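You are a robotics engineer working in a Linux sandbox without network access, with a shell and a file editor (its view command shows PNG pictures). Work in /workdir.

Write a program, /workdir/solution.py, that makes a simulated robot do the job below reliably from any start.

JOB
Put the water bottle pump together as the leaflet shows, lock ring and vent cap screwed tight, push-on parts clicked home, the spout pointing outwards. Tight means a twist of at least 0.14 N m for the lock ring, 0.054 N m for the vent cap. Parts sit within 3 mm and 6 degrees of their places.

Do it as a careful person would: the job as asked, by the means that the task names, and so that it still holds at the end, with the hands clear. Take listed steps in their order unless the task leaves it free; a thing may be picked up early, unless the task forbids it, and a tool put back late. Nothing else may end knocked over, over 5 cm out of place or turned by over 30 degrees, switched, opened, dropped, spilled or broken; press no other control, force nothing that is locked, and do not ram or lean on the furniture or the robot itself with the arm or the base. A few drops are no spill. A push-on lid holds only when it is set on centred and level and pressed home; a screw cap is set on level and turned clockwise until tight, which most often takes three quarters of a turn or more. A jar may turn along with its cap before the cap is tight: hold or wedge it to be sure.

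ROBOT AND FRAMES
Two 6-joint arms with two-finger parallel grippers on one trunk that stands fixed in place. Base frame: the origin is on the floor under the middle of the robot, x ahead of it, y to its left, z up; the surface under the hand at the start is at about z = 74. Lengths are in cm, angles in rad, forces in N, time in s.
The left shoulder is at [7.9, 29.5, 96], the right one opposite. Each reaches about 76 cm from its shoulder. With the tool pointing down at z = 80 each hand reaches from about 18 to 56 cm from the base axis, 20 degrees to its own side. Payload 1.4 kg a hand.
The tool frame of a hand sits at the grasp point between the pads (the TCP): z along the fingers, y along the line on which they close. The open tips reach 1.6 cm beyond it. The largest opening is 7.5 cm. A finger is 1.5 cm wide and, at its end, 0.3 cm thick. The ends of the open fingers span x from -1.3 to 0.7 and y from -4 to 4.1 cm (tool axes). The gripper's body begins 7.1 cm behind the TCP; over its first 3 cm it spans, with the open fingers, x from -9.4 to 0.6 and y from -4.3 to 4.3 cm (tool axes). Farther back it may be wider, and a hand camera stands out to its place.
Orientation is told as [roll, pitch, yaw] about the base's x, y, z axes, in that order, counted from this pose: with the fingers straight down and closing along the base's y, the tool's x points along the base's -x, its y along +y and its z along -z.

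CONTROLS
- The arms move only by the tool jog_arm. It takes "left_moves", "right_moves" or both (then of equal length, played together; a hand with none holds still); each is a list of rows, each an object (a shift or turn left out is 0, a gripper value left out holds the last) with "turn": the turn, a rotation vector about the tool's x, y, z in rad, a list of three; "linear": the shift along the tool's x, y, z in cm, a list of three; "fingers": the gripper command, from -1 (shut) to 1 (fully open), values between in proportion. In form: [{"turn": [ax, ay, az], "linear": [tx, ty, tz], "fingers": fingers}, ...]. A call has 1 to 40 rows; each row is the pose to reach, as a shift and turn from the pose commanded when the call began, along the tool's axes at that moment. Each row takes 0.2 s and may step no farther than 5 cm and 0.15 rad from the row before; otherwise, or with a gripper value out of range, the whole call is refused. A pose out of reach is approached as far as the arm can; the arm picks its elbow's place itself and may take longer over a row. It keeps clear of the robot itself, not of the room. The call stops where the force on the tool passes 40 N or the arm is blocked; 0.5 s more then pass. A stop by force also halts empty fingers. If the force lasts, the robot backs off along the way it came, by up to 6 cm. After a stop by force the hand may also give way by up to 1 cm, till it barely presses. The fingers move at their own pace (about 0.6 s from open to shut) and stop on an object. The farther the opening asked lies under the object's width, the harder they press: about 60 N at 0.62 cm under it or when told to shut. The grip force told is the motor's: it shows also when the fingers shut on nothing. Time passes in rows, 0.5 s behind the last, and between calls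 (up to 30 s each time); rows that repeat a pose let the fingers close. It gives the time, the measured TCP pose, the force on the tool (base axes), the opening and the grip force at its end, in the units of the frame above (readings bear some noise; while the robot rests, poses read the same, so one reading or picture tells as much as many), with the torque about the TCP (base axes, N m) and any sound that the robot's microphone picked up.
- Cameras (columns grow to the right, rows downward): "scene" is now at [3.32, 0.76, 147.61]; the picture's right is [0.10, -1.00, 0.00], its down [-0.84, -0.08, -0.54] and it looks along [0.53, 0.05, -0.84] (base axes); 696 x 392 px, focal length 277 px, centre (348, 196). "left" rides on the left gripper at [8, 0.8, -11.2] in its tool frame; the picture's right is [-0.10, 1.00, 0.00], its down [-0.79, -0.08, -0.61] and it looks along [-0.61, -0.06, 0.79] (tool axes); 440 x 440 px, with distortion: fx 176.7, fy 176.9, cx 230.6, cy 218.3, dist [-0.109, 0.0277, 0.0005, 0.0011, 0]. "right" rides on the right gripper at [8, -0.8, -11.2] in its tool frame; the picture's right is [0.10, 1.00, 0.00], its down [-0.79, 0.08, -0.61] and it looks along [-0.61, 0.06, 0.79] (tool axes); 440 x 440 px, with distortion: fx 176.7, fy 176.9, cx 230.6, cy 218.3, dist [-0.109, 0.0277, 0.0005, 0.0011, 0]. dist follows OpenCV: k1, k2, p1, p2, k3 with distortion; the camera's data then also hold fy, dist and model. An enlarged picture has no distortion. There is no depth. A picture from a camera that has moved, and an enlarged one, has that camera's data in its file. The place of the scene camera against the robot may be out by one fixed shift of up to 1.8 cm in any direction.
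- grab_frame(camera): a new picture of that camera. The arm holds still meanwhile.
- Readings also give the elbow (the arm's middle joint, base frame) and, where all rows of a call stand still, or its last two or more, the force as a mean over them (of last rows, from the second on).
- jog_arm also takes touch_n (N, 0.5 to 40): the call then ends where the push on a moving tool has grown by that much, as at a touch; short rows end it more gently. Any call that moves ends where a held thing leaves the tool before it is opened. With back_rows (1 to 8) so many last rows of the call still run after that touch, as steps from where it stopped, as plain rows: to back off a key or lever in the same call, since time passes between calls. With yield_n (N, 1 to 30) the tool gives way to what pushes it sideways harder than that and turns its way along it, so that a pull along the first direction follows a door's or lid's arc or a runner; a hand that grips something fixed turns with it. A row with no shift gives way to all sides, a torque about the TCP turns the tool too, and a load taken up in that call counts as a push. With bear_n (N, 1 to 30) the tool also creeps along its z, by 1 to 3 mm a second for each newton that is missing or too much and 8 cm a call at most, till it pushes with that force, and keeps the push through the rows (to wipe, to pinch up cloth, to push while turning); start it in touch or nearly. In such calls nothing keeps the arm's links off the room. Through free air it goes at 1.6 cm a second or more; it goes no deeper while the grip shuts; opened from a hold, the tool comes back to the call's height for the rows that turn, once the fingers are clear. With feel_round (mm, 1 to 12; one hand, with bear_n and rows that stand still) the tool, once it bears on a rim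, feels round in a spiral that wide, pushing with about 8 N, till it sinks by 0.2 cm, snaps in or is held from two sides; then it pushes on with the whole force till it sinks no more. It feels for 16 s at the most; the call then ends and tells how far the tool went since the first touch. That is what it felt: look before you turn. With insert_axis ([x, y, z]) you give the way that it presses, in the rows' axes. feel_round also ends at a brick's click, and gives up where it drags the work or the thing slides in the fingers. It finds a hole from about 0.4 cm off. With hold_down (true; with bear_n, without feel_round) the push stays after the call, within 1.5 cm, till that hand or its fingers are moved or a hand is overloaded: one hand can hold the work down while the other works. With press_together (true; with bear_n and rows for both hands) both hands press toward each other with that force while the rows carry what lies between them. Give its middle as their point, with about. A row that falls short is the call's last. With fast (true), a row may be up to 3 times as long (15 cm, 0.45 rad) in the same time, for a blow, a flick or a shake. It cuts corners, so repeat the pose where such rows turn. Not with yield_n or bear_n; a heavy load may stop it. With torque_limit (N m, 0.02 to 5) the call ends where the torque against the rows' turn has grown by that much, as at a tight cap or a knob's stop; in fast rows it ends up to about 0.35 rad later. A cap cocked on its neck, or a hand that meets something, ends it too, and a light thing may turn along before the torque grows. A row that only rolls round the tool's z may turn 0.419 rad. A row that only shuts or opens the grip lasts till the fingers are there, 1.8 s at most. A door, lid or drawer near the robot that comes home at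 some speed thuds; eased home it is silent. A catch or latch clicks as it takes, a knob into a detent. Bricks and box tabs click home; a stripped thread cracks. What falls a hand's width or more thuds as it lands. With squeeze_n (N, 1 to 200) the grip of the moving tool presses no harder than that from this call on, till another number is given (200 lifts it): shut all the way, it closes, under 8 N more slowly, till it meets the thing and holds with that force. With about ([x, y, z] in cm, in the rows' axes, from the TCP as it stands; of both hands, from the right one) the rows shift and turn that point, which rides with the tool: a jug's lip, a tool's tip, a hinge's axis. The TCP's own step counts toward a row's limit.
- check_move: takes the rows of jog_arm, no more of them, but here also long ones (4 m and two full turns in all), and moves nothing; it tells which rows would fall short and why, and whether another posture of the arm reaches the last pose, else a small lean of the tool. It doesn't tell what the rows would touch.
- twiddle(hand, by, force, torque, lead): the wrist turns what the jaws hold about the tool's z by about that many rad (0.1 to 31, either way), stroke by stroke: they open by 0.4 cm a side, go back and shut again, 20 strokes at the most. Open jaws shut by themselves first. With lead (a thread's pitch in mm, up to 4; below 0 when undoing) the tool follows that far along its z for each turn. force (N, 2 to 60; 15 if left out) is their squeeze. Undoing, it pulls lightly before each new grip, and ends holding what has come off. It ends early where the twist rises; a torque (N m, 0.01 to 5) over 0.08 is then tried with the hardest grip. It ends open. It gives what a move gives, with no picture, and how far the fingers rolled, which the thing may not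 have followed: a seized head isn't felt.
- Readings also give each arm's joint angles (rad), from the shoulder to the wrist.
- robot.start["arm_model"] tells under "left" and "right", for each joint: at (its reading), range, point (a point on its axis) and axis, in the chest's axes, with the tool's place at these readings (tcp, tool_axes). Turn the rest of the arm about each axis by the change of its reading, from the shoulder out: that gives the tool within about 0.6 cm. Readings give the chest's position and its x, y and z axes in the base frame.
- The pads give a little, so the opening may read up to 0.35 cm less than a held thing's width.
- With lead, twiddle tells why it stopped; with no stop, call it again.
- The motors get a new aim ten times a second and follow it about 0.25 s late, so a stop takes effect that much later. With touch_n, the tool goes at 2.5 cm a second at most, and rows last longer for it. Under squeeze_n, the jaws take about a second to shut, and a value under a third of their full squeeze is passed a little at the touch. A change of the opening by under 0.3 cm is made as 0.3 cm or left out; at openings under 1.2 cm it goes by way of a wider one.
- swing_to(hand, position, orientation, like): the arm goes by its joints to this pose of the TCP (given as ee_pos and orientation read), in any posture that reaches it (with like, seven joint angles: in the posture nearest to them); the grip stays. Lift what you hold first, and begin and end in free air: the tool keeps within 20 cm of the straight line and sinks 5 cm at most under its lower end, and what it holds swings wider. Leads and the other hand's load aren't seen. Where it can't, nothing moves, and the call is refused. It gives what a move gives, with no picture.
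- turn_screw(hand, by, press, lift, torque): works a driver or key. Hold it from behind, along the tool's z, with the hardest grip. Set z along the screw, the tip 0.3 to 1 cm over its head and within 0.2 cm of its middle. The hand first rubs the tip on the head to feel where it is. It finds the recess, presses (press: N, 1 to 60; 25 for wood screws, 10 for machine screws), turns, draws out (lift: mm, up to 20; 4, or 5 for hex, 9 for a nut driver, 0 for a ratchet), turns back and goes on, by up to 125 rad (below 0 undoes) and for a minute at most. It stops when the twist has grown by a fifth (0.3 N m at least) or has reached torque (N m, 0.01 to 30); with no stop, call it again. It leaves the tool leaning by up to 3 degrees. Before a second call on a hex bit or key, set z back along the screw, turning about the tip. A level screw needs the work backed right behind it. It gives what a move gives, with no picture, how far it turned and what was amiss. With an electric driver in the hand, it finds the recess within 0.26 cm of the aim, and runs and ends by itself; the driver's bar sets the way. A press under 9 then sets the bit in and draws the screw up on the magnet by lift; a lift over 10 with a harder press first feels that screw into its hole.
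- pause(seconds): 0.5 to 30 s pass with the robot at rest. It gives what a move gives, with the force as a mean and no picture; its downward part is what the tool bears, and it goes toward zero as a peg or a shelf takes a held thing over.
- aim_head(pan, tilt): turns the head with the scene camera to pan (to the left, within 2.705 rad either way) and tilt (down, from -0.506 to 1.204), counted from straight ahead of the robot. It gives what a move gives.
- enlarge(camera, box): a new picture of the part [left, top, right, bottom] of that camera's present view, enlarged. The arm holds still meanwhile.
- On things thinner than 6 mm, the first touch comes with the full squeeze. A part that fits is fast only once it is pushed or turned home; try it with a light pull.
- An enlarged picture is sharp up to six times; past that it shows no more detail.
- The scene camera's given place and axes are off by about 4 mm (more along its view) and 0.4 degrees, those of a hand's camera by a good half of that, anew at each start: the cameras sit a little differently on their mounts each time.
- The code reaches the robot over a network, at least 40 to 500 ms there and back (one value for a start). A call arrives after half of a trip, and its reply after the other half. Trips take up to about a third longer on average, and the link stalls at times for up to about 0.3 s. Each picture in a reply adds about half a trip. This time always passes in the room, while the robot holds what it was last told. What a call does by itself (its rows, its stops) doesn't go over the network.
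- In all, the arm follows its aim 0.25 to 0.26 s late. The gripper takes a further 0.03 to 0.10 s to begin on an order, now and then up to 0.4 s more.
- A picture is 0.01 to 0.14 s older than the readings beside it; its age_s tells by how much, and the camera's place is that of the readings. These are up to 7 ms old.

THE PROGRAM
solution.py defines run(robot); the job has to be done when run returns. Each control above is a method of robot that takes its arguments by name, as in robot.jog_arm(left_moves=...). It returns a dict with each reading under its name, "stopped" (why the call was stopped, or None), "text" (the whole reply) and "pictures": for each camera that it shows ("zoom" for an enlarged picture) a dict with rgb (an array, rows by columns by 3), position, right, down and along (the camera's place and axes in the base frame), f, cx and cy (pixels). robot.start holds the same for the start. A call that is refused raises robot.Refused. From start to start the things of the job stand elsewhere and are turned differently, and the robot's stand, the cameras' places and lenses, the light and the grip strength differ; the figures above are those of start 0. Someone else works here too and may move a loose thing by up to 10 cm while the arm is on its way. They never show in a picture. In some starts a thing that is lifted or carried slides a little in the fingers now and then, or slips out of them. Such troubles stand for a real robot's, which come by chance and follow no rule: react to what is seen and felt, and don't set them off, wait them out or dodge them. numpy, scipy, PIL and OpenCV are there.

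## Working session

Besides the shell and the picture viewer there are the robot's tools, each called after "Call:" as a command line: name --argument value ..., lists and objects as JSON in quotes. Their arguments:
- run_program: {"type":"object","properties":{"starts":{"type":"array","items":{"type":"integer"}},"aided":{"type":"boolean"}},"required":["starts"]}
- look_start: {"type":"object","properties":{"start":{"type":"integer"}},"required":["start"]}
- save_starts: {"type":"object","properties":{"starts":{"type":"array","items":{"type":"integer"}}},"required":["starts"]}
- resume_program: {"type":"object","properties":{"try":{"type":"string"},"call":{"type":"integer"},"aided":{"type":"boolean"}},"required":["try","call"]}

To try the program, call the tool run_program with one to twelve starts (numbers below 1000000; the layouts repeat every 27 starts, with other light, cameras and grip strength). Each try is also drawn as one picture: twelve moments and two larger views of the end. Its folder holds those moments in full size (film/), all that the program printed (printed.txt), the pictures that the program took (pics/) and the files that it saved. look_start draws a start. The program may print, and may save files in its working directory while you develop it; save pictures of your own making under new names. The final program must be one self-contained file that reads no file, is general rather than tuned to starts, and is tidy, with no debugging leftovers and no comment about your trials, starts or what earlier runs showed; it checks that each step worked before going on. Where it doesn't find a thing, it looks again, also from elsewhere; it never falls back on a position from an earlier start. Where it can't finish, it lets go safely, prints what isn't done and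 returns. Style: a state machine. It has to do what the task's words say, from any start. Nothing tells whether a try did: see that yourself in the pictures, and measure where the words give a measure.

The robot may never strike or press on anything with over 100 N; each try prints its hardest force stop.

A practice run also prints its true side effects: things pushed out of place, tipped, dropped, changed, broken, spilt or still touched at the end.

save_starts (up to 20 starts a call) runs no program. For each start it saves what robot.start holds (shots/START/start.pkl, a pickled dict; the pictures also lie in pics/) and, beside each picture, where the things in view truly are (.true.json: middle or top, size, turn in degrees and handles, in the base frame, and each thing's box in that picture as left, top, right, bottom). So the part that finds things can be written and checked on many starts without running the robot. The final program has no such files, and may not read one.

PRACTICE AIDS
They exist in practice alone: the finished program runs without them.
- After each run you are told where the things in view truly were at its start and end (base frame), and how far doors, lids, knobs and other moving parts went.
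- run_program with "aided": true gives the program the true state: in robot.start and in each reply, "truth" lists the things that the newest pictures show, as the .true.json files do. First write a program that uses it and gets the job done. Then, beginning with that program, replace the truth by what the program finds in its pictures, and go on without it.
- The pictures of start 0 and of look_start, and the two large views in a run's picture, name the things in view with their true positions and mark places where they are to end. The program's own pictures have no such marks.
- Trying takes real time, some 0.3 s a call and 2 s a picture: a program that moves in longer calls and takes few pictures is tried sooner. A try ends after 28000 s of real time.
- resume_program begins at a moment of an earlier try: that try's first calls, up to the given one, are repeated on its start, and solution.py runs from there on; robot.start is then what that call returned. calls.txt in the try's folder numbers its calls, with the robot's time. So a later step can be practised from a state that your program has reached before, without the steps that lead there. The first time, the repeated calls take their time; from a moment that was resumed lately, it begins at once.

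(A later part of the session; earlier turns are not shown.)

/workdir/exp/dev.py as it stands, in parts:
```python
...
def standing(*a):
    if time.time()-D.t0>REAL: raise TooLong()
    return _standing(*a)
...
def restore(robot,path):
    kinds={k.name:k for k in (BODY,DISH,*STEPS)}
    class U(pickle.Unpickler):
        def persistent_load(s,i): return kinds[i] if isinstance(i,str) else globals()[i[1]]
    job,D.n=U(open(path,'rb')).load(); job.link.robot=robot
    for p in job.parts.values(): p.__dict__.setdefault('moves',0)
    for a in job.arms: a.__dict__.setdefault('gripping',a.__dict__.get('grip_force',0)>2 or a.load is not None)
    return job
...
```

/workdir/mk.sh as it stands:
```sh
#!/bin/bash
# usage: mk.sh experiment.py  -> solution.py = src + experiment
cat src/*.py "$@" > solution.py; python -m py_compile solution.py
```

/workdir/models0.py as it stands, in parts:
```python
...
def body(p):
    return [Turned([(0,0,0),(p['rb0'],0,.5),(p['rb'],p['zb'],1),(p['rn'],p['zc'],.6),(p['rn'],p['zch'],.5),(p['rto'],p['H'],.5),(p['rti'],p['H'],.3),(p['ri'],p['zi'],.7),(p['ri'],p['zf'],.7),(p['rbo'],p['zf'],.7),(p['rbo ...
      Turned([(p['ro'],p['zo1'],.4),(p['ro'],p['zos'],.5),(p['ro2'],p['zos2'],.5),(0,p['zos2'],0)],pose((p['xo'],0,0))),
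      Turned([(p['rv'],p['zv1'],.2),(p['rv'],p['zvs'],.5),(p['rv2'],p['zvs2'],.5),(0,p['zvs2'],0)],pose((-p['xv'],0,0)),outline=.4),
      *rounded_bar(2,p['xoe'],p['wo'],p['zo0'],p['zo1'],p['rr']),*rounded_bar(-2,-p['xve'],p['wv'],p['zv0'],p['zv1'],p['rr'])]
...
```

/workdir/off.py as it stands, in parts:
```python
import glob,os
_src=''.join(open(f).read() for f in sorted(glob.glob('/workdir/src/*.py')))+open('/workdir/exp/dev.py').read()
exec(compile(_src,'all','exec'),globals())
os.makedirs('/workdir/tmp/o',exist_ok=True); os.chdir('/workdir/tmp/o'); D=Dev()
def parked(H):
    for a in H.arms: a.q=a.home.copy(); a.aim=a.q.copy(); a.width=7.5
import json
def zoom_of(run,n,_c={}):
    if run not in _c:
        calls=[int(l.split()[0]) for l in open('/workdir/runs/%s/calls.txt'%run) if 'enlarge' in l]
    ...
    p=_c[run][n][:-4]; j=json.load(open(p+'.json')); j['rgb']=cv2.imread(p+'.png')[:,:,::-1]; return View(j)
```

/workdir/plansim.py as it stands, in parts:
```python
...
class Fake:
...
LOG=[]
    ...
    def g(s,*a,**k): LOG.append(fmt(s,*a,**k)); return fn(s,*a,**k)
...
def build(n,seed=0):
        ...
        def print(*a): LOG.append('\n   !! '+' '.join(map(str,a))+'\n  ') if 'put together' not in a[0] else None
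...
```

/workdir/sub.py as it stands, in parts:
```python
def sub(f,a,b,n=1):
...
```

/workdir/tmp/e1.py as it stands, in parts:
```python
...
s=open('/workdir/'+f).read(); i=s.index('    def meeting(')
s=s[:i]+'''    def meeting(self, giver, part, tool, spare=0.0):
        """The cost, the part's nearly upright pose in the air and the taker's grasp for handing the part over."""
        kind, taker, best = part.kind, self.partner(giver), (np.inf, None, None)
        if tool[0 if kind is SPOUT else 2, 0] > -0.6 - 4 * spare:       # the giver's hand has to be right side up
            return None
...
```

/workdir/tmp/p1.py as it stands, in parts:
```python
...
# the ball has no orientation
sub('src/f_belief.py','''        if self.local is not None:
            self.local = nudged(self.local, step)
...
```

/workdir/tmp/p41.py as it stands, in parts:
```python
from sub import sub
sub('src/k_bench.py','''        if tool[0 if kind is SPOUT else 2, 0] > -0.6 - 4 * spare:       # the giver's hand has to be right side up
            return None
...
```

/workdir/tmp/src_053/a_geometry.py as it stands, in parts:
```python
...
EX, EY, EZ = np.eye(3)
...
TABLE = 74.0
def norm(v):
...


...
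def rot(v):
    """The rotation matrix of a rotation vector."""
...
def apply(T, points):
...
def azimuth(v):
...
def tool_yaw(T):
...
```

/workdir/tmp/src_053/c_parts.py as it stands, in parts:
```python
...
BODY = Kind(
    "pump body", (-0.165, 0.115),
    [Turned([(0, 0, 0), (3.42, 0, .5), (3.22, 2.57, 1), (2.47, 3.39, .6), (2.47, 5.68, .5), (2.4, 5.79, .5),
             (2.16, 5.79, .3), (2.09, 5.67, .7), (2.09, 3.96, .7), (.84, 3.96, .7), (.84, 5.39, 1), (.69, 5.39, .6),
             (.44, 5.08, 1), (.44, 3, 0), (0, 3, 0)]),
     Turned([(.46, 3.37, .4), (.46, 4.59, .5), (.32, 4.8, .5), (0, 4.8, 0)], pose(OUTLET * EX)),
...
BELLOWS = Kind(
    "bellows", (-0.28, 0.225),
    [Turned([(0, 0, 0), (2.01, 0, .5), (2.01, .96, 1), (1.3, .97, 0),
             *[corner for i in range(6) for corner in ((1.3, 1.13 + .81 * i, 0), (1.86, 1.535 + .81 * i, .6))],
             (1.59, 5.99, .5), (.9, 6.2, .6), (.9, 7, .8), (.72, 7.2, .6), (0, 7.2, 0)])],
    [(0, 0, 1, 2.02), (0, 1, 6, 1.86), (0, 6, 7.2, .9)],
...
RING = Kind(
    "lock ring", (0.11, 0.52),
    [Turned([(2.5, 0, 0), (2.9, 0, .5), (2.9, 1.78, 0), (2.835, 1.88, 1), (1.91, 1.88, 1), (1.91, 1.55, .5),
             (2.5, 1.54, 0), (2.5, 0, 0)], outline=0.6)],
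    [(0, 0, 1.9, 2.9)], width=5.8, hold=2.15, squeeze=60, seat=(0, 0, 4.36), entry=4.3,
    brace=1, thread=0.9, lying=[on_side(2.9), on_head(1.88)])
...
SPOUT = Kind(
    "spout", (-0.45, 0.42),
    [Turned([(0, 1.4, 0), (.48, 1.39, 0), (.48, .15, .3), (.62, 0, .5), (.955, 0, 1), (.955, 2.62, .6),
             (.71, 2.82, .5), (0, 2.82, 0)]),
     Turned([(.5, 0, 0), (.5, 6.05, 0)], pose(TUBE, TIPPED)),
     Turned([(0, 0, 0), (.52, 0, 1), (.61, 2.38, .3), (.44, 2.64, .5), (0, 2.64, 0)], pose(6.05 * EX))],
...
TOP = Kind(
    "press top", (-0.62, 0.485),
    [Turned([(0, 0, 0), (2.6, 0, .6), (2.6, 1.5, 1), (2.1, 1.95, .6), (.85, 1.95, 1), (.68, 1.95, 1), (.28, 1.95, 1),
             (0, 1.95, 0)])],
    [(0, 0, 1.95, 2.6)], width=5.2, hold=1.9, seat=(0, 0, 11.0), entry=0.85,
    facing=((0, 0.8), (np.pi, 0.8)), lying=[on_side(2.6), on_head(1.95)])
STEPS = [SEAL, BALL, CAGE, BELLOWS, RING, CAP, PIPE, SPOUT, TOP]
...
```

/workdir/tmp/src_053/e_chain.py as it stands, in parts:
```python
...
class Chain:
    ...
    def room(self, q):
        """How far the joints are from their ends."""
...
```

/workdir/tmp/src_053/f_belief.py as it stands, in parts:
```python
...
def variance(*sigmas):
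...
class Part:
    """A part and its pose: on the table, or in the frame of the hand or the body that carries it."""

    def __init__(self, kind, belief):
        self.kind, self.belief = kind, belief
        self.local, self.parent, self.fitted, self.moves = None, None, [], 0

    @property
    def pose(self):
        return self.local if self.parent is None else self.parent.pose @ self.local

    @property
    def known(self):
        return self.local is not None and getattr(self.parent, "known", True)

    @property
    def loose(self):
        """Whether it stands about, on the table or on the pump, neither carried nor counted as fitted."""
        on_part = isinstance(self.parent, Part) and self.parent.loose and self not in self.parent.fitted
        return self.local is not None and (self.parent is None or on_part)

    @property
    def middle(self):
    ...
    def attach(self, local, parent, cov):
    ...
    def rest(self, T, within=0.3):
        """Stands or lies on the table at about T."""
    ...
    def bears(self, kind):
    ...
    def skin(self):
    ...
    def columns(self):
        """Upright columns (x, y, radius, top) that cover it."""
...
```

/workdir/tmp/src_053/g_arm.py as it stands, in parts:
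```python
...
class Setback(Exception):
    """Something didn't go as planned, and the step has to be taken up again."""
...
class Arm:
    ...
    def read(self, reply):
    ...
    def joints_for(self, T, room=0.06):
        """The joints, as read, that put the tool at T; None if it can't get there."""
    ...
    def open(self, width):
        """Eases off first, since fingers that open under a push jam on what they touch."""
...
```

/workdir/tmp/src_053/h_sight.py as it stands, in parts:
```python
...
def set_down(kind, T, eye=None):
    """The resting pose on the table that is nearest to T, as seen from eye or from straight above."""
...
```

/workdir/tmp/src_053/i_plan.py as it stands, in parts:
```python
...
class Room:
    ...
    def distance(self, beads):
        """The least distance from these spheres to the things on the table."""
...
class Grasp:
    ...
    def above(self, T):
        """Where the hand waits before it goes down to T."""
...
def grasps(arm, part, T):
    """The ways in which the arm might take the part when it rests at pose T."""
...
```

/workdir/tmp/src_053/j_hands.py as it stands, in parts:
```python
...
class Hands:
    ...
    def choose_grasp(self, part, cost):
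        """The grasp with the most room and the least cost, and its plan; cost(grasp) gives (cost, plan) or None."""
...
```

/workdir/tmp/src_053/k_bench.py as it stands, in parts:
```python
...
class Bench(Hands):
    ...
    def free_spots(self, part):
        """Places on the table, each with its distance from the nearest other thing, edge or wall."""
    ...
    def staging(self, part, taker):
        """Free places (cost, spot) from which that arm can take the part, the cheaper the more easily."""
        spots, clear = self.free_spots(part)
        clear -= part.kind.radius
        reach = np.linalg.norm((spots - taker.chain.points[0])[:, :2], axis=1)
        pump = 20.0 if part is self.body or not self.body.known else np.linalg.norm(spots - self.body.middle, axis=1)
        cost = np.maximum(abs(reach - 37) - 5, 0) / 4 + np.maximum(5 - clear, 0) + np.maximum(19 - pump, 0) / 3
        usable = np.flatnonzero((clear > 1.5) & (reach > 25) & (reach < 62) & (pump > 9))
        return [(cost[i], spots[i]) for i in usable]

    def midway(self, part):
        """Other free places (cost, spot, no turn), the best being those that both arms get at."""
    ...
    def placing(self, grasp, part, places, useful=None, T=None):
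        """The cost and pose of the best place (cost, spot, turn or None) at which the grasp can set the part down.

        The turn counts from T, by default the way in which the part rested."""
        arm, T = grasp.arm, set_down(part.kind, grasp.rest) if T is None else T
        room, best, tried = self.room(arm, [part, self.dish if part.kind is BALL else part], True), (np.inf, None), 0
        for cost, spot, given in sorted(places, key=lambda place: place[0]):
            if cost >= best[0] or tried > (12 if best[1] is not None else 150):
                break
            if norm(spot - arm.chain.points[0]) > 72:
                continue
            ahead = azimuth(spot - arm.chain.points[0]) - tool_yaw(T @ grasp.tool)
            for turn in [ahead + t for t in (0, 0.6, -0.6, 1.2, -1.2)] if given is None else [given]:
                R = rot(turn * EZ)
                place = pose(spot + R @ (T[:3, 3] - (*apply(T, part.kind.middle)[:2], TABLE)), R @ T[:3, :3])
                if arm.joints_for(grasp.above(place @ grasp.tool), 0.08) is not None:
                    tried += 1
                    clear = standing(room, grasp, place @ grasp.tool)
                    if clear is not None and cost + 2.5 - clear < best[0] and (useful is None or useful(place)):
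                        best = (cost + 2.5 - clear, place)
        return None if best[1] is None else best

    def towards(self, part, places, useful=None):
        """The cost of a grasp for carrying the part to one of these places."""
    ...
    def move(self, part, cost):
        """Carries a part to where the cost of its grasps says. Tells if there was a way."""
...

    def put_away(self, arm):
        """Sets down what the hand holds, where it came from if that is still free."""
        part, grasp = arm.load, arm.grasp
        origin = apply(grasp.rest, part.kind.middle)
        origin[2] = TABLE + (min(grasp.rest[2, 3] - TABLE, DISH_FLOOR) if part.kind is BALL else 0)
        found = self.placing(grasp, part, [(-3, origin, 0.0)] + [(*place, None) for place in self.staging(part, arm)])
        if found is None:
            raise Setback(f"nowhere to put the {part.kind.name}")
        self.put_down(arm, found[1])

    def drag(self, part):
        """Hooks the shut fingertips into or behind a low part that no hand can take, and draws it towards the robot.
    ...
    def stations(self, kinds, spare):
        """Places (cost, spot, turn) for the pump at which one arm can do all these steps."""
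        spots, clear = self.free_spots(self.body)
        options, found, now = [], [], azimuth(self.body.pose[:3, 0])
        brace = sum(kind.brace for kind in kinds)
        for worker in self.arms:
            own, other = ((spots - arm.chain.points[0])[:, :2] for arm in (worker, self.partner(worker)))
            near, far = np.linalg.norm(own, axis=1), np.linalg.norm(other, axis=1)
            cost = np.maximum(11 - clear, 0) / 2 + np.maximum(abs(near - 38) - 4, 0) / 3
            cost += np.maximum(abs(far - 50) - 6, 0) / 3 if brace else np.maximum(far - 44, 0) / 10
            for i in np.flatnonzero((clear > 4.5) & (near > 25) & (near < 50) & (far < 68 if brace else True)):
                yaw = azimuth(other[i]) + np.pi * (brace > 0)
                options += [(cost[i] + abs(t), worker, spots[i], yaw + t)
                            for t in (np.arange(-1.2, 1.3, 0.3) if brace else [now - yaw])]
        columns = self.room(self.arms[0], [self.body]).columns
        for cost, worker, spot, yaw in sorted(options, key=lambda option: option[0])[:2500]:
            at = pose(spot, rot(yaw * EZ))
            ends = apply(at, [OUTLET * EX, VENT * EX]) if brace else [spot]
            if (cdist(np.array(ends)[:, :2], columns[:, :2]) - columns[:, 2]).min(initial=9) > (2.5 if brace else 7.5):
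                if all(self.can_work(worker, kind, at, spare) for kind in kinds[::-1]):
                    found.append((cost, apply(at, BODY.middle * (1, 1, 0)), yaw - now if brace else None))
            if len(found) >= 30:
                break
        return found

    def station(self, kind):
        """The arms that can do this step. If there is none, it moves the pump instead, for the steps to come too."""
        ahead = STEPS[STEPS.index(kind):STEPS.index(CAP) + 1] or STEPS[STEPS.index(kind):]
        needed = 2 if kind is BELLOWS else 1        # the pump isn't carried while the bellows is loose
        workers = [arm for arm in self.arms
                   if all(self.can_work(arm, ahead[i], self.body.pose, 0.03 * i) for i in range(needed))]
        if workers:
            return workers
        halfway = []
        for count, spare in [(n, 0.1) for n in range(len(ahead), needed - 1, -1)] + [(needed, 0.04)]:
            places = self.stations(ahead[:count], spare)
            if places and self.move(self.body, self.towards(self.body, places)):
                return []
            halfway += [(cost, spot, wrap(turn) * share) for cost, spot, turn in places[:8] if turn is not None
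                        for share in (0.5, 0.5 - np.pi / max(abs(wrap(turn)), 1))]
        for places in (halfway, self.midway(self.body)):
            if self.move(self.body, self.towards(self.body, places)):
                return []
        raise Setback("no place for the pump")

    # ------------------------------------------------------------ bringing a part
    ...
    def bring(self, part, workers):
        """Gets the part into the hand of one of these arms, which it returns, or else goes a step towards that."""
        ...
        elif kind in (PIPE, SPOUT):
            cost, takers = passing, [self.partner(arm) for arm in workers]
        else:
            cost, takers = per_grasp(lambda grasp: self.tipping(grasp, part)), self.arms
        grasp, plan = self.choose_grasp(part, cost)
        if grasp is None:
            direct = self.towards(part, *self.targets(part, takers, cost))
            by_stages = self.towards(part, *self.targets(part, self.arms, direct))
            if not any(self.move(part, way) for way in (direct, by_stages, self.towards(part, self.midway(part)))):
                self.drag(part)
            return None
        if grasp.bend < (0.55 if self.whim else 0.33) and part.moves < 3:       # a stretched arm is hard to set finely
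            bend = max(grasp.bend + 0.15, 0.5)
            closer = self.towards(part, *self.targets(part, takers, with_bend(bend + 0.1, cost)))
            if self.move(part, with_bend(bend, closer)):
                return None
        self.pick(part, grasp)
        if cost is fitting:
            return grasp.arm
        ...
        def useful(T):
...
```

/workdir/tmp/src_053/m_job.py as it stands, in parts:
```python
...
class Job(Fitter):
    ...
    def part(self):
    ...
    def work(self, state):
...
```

```bash
cd /workdir && cat sub.py && cat > tmp/e.py <<'EOF'
from sub import sub
sub('src/k_bench.py', '''    def put_away(self, arm):
''', '''    def make_room(self, part):
        """Moves away one of the things that keep the hands from the part. Tells if there was a way."""
        def apart(other):
            return cdist(other.columns()[:, :2], [part.middle[:2]]).min()

        staying = [part, part.parent or part, self.dish]
        if self.body.bears(BELLOWS) and not self.body.bears(RING):
            staying.append(self.body)
        near = [p for p in self.parts.values() if p.known and p.parent is None and p not in staying and apart(p) < 13]
        rooms = [self.room(arm, staying[:2] + near, alone=True) for arm in self.arms]
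        if any(standing(room, g, part.pose @ g.tool) for room in rooms for g in grasps(room.arm, part, part.pose)):
            for other in sorted(near, key=apart):
                places = [place for place in self.midway(other) if norm(place[1] - part.middle) > other.radius + 13]
                if self.move(other, self.towards(other, places)):
                    return True
        return False

    def put_away(self, arm):
''')
sub('src/k_bench.py', '''        spots, clear = self.free_spots(part)
        clear -= part.kind.radius
        reach = np.max(''', '''        spots, clear = self.free_spots(part)
        clear -= part.radius
        reach = np.max(''')
sub('src/k_bench.py', '''        spots, clear = self.free_spots(part)
        clear -= part.kind.radius
        reach = np.linalg''', '''        spots, clear = self.free_spots(part)
        clear -= part.radius
        reach = np.linalg''')
sub('src/k_bench.py', '''            if not any(self.move(part, way) for way in (direct, by_stages, self.towards(part, self.midway(part)))):
                self.drag(part)
''', '''            ways = (direct, by_stages, self.towards(part, self.midway(part)))
            if not any(self.move(part, way) for way in ways) and not self.make_room(part):
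                self.drag(part)
''')
sub('src/k_bench.py', '''        for places in (halfway, self.midway(self.body)):
            if self.move(self.body, self.towards(self.body, places)):
                return []
        raise Setback("no place for the pump")
''', '''        ways = (self.towards(self.body, places) for places in (halfway, self.midway(self.body)))
        if any(self.move(self.body, way) for way in ways) or self.make_room(self.body):
            return []
        raise Setback("no place for the pump")
''')
sub('src/f_belief.py', '''    @property
    def upright(self):
''', '''    @property
    def radius(self):
        """How far it reaches out from its middle, with what is fitted to it."""
        return max(self.kind.radius, np.linalg.norm((self.skin() - self.kind.middle)[:, :2], axis=1).max())

    @property
    def upright(self):
''')
EOF
PYTHONPATH=.:$PYTHONPATH python tmp/e.py && cat > tmp/t128b.py <<'EOF'
import sys
sys.argv=['x']
exec(open('/workdir/plansim.py').read().split("if __name__")[0])
J=build(20)
# put everything as in the failed try
J.body.rest(pose((45.67,18.39,TABLE),rot(np.radians(55.4)*EZ)))
for k in STEPS[:-1]:
    p=J.parts[k]; p.attach(k.seat,J.body,variance([.03]*3,[.01]*3)); J.body.fitted.append(p)
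J.todo=[TOP]
J.parts[TOP].rest(pose((54.75,25.58,TABLE)))
t=time.process_time()
J.work(J.survey)
print(LOG,time.process_time()-t)
EOF
python tmp/t128b.py
```

```text
def sub(f,a,b,n=1):
    f='/workdir/'+f if not f.startswith('/') else f
    s=open(f).read(); assert s.count(a)>=1,(f,a); assert n==0 or s.count(a)==1,('many',f,a); open(f,'w').write(s.replace(a,b))
The pump is put together.
['top:L', '|'] 0.19897608299999991
```

```bash
cd /workdir && cat > tmp/t128c.py <<'EOF'
import time
exec(open('/workdir/off.py').read())
np.set_printoptions(precision=2,suppress=True,linewidth=200)
J=restore(None,'/workdir/runs/053_start128/cp/876_fetch.pkl')
top=J.parts[TOP]
print(J.body.radius, BODY.radius)
def move(part,cost):
    g,place=J.choose_grasp(part,cost)
    print('move',part.kind.name,None if g is None else (g.arm.side,g.slant,place[:3,3],np.degrees(azimuth(place[:3,0]))))
    if g is not None: part.rest(place)
    return g is not None
J.move=move
t=time.process_time()
print(J.bring(top,[J.arms[0]]), time.process_time()-t)
print([a.side for a in J.station(TOP)])
J.pick=lambda p,g: print('pick',p.kind.name,g.arm.side,g.slant)
print(J.bring(top,J.station(TOP)))
EOF
python tmp/t128c.py
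```

```text
11.508547059265583 6.068311132432154
move press top None
move press top None
move press top None
move pump body None
Traceback (most recent call last):
  File "/workdir/tmp/t128c.py", line 14, in <module>
    print(J.bring(top,[J.arms[0]]), time.process_time()-t)
          ~~~~~~~^^^^^^^^^^^^^^^^^
  File "all", line 2212, in bring
  File "all", line 2784, in g
  File "all", line 2011, in drag
Setback: no way to bring the press top
```

```bash
cd /workdir && cat > tmp/t128d.py <<'EOF'
import time
exec(open('/workdir/off.py').read())
np.set_printoptions(precision=2,suppress=True,linewidth=200)
J=restore(None,'/workdir/runs/053_start128/cp/876_fetch.pkl')
top=J.parts[TOP]; b=J.body
pl=J.midway(b); print(len(pl)); pl2=[p for p in pl if norm(p[1]-top.middle)>b.radius+13]; print(len(pl2), sorted([(round(c,1),*s[:2]) for c,s,_ in pl2])[:10])
for arm in J.arms:
    room=J.room(arm,[b],alone=True)
    for g in grasps(arm,b,b.pose):
        T=b.pose@g.tool
        d,u=arm.joints_for(T,0.1),arm.joints_for(g.above(T),0.08)
        print(arm.side,g.slant,round(np.degrees(tool_yaw(T))),d is not None,u is not None,standing(room,g,T))
EOF
python tmp/t128d.py
```

```text
1
0 []
left 0 -119 True True 2.5
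left 0 52 True True 2.5
left 0 70 True True 2.5
left 0.2 -119 True True 2.077086983709025
left 0.2 52 True True 2.5
left 0.2 70 True True 2.5
left 0.4 -119 True True 2.5
left 0.4 52 True False None
left 0.4 70 True True 2.5
right 0 51 False False None
right 0 68 False False None
right 0.2 51 False False None
right 0.2 68 False False None
right 0.4 51 False False None
right 0.4 68 False False None
right 0.6 51 True True None
right 0.6 68 True True 0.5149175545583555
right 0.78 51 True True None
right 0.78 68 True True 0.8315202288790031
right 0.9 51 True True None
right 0.9 68 True True 0.9961685796170512
right 0.97 51 True True None
right 0.97 68 True True 1.096885167471573
right 0.4 51 False False None
right 0.4 68 False False None
```

```bash
cd /workdir && cp tmp/src_053/f_belief.py src/f_belief.py && cp tmp/src_053/k_bench.py src/k_bench.py && cat > tmp/e.py <<'EOF'
from sub import sub
sub('src/k_bench.py', '''    def put_away(self, arm):
''', '''    def make_room(self, part):
        """Moves away one of the things that keep the hands from the part. Tells if there was a way."""
        def apart(other, T):
            return np.linalg.norm((apply(T, other.skin()) - part.middle)[:, :2], axis=1).min()

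        staying = [part, part.parent or part, self.dish]
        if self.body.bears(BELLOWS) and not self.body.bears(RING):
            staying.append(self.body)
        near = [p for p in self.parts.values() if p.known and p.parent is None and p not in staying]
        near = sorted((p for p in near if apart(p, p.pose) < 11), key=lambda p: apart(p, p.pose))
        rooms = [self.room(arm, staying[:2] + near, alone=True) for arm in self.arms]
        if any(standing(room, g, part.pose @ g.tool) for room in rooms for g in grasps(room.arm, part, part.pose)):
            for other in near:
                places = [place for place in self.midway(other) if norm(place[1] - part.middle) > 15]
                if self.move(other, self.towards(other, places, lambda T: apart(other, T) > 12)):
                    return True
        return False

    def put_away(self, arm):
''')
sub('src/k_bench.py', '''            if not any(self.move(part, way) for way in (direct, by_stages, self.towards(part, self.midway(part)))):
                self.drag(part)
''', '''            ways = (direct, by_stages, self.towards(part, self.midway(part)))
            if not any(self.move(part, way) for way in ways) and not self.make_room(part):
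                self.drag(part)
''')
sub('src/k_bench.py', '''        for places in (halfway, self.midway(self.body)):
            if self.move(self.body, self.towards(self.body, places)):
                return []
        raise Setback("no place for the pump")
''', '''        ways = (self.towards(self.body, places) for places in (halfway, self.midway(self.body)))
        if any(self.move(self.body, way) for way in ways) or self.make_room(self.body):
            return []
        raise Setback("no place for the pump")
''')
sub('src/k_bench.py', '''                    clear = standing(room, grasp, place @ grasp.tool)
                    if clear is not None and cost + 2.5 - clear < best[0] and (useful is None or useful(place)):
''', '''                    fits = room.distance(np.c_[apply(place, skin), np.zeros(len(skin))]) > 0
                    clear = standing(room, grasp, place @ grasp.tool) if fits else None
                    if clear is not None and cost + 2.5 - clear < best[0] and (useful is None or useful(place)):
''')
sub('src/k_bench.py', '''        arm, T = grasp.arm, set_down(part.kind, grasp.rest) if T is None else T
''', '''        arm, skin, T = grasp.arm, part.skin(), set_down(part.kind, grasp.rest) if T is None else T
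''')
EOF
PYTHONPATH=.:$PYTHONPATH python tmp/e.py && sed -i 's/^print(J.body.radius.*//' tmp/t128c.py && python tmp/t128c.py; nproc
```

```text
move press top None
move press top None
move press top None
move pump body ('right', 0.78, array([57.86,  9.94, 74.  ]), np.float64(25.16430308379038))
None 0.5827666869999999
move pump body ('left', 0.6, array([45.99, 18.08, 74.  ]), np.float64(-4.62619088151052))
[]
pick press top left 0.2
<__main__.Arm object at 0x7f5418e25e80>
2
```

```bash
cd /workdir && cat > tmp/e.py <<'EOF'
from sub import sub
sub('src/k_bench.py', '''        columns = self.room(self.arms[0], [self.body]).columns
        for cost, worker, spot, yaw in sorted(''', '''        columns = self.room(self.arms[0], [self.body]).columns
        berth = 2.5 if brace else 13.5 if self.body.bears(SPOUT) else 7.5
        for cost, worker, spot, yaw in sorted(''')
sub('src/k_bench.py', '''.min(initial=9) > (2.5 if brace else 7.5):''', '''.min(initial=np.inf) > berth:''')
EOF
PYTHONPATH=.:$PYTHONPATH python tmp/e.py && python tmp/t128c.py; (timeout 280 python plansim.py 0 20 3 7 11 15 24 > tmp/ps_a.txt 2>&1 &) ; timeout 280 python plansim.py 5 20 2 9 13 18 22 > tmp/ps_b.txt 2>&1; sleep 5; cut -c1-420 tmp/ps_a.txt tmp/ps_b.txt
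```

```text
move press top None
move press top None
move press top None
move pump body ('right', 0.78, array([57.86,  9.94, 74.  ]), np.float64(25.16430308379038))
None 0.5717922089999999
move pump body ('left', 0.6, array([45.99, 12.1 , 74.  ]), np.float64(-12.141830177617955))
[]
move pump body None
move pump body ('left', 0.4, array([57.85, 10.02, 74.  ]), np.float64(-9.061093398929751))
move press top None
move press top None
move press top ('left', 0, array([46., 18., 74.]), np.float64(-63.519368117905834))
None
20 body(30,49) 15s DONE: seal:L | ball:L | cage:L | body:L ->(46,18,-95) bellows:L | ring:L span0.8 | cap:L span0.9 | body:L ->(44,18,68) pipe:L(0.5) ->(53,2,-145) pipe:R(0.5) pipe:L | spout:L(0.9) ->(56,1,109) spout:R(0.5) spout:L | top:L |
3 body(57,-11) 30s DONE: body:R(0.8) ->(48,18,-96) seal:L | ball:L(0.2) | cage:L | bellows:L(0.2) | ring:L span0.8 | cap:R ->(36,2,63) cap:L span1.0 | body:L ->(40,-4,-45) pipe:R(0.7) ->(38,14,76) pipe:L(0.2) pipe:R | spout:R(0.5) ->(36,13,-25) spout:L spout:R | top:L(0.8) ->(48,-22,-21) top:R |
7 body(39,2) 25s DONE: seal:L | ball:L | cage:L(0.8) ->(42,-20,-30) cage:R(0.2) | body:L ->(46,18,-95) bellows:R ->(36,2,-32) bellows:L | ring:R(0.6) ->(34,0,4) ring:L span0.8 | cap:R(0.8) ->(30,-4,41) cap:L span0.9 | body:L ->(38,2,45) pipe:R(0.5) pipe:L | spout:R(0.5) spout:L | top:L |
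11 body(34,-19) 22s DONE: seal:R | ball:R(0.6) | cage:L ->(36,0,-140) cage:R | body:R ->(40,-22,88) bellows:L ->(36,-4,-108) bellows:R | ring:R span0.8 | cap:R span0.9 | body:R ->(40,-12,-51) pipe:L(0.2) pipe:R | spout:L(0.5) spout:R | top:R |
15 body(53,1) 25s DONE: body:L(0.4) ->(40,28,-86) seal:R(0.6) ->(48,10,-69) seal:L | ball:L | cage:L | bellows:L(0.4) ->(50,10,-158) bellows:L | ring:L span0.8 | cap:L span1.1 | body:L ->(42,16,69) pipe:R(0.5) pipe:L | spout:R ->(40,-31,-80) spout:R(0.2) spout:L | top:R(0.8) ->(40,-8,-66) top:L |
20 body(30,49) 14s DONE: seal:L | ball:L | cage:L | body:L ->(46,18,-95) bellows:L | ring:L span0.8 | cap:L span0.9 | body:L ->(44,18,68) pipe:L(0.5) ->(53,2,-145) pipe:R(0.5) pipe:L | spout:L(0.9) ->(56,1,109) spout:R(0.5) spout:L | top:L |
2 body(59,0) 32s DONE: body:R(0.4) ->(40,-28,86) seal:L(0.4) ->(40,-6,-175) seal:R | ball:L ->(40,-6,-22) ball:R | cage:L ->(40,-4,-97) cage:R | bellows:L ->(40,-4,151) bellows:R | ring:L(0.6) ->(40,-6,-32) ring:R span0.9 | cap:R span1.1 | body:R ->(42,3,43) pipe:R(0.5) pipe:L | spout:L(0.8) ->(53,-14,95) spout:R(0.2) spout:L | top:L(0.8) ->(42,28,149) top:L |
9 body(51,-16) 29s DONE: seal:R(0.2) | ball:R | cage:L(0.6) ->(34,-8,52) cage:R(0.2) | body:R ->(46,-17,95) bellows:R(0.2) | ring:L ->(40,-4,-125) ring:R span0.8 | cap:L ->(38,-4,97) cap:R span0.9 | body:R ->(42,-7,-46) pipe:L(0.2) pipe:R | spout:R ->(36,12,-32) spout:L(0.2) spout:R | top:R |
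13 body(35,4) 40s DONE: dragl seal:L(0.8) ->(44,-12,148) seal:R | ball:L | cage:R(0.4) ->(38,-36,-101) cage:R | body:L ->(48,16,-98) bellows:R(0.8) ->(36,0,25) bellows:L | ring:L span0.8 | cap:R(0.4) ->(30,-4,123) cap:L span0.9 | body:L ->(36,-3,-48) pipe:R(0.8) ->(46,16,83) pipe:L pipe:R | spout:R(0.5) ->(42,14,-25) spout:L(0.2) spout:R | top:R |
18 body(55,5) 20s DONE: body:L(0.4) ->(38,24,-86) seal:L | ball:L | cage:L(0.8) ->(38,4,-41) cage:L | bellows:R(0.6) ->(52,10,79) bellows:L | ring:R(0.6) ->(48,6,109) ring:L span0.8 | cap:L span1.0 | body:L ->(38,4,46) pipe:R pipe:L | spout:R spout:L | top:L |
22 body(53,-5) 14s DONE: body:L(0.6) ->(38,24,-86) seal:R ->(36,6,2) seal:L | ball:L | cage:L | bellows:R(0.6) ->(36,6,154) bellows:L | ring:L span0.8 | cap:L span1.0 | body:L ->(38,16,72) pipe:R(0.2) pipe:L | spout:R(0.2) spout:L | top:L |
```

```bash
cd /workdir && cat > tmp/e.py <<'EOF'
from sub import sub
sub('src/k_bench.py', '''        brace = sum(kind.brace for kind in kinds)
''', '''        brace = sum(kind.brace for kind in kinds)
        aimed = brace or TOP in kinds       # whether it matters how the pump is turned
''')
sub('src/k_bench.py', '''0.3) if brace else [now - yaw])]''', '''0.3) if aimed else [now - yaw])]''')
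sub('src/k_bench.py', '''yaw - now if brace else None))''', '''yaw - now if aimed else None))''')
EOF
PYTHONPATH=.:$PYTHONPATH python tmp/e.py && python tmp/t128c.py
```

```text
move press top None
move press top None
move press top None
move pump body ('right', 0.78, array([57.86,  9.94, 74.  ]), np.float64(25.16430308379038))
None 0.49838366800000006
move pump body ('left', 0.6, array([46., 12., 74.]), np.float64(46.39002842140218))
[]
pick press top left 0
<__main__.Arm object at 0x7fcd1900dfd0>
```

```bash
cd /workdir && ./mk.sh exp/dev.py && rm -rf tmp/src_054 && cp -r src tmp/src_054 && awk 'length>120' src/* | head; python -m pyflakes solution.py 2>/dev/null | head -5; df -h /workdir | tail -1
```

```text
/dev/vda        252G   18G   64G  23% /
```

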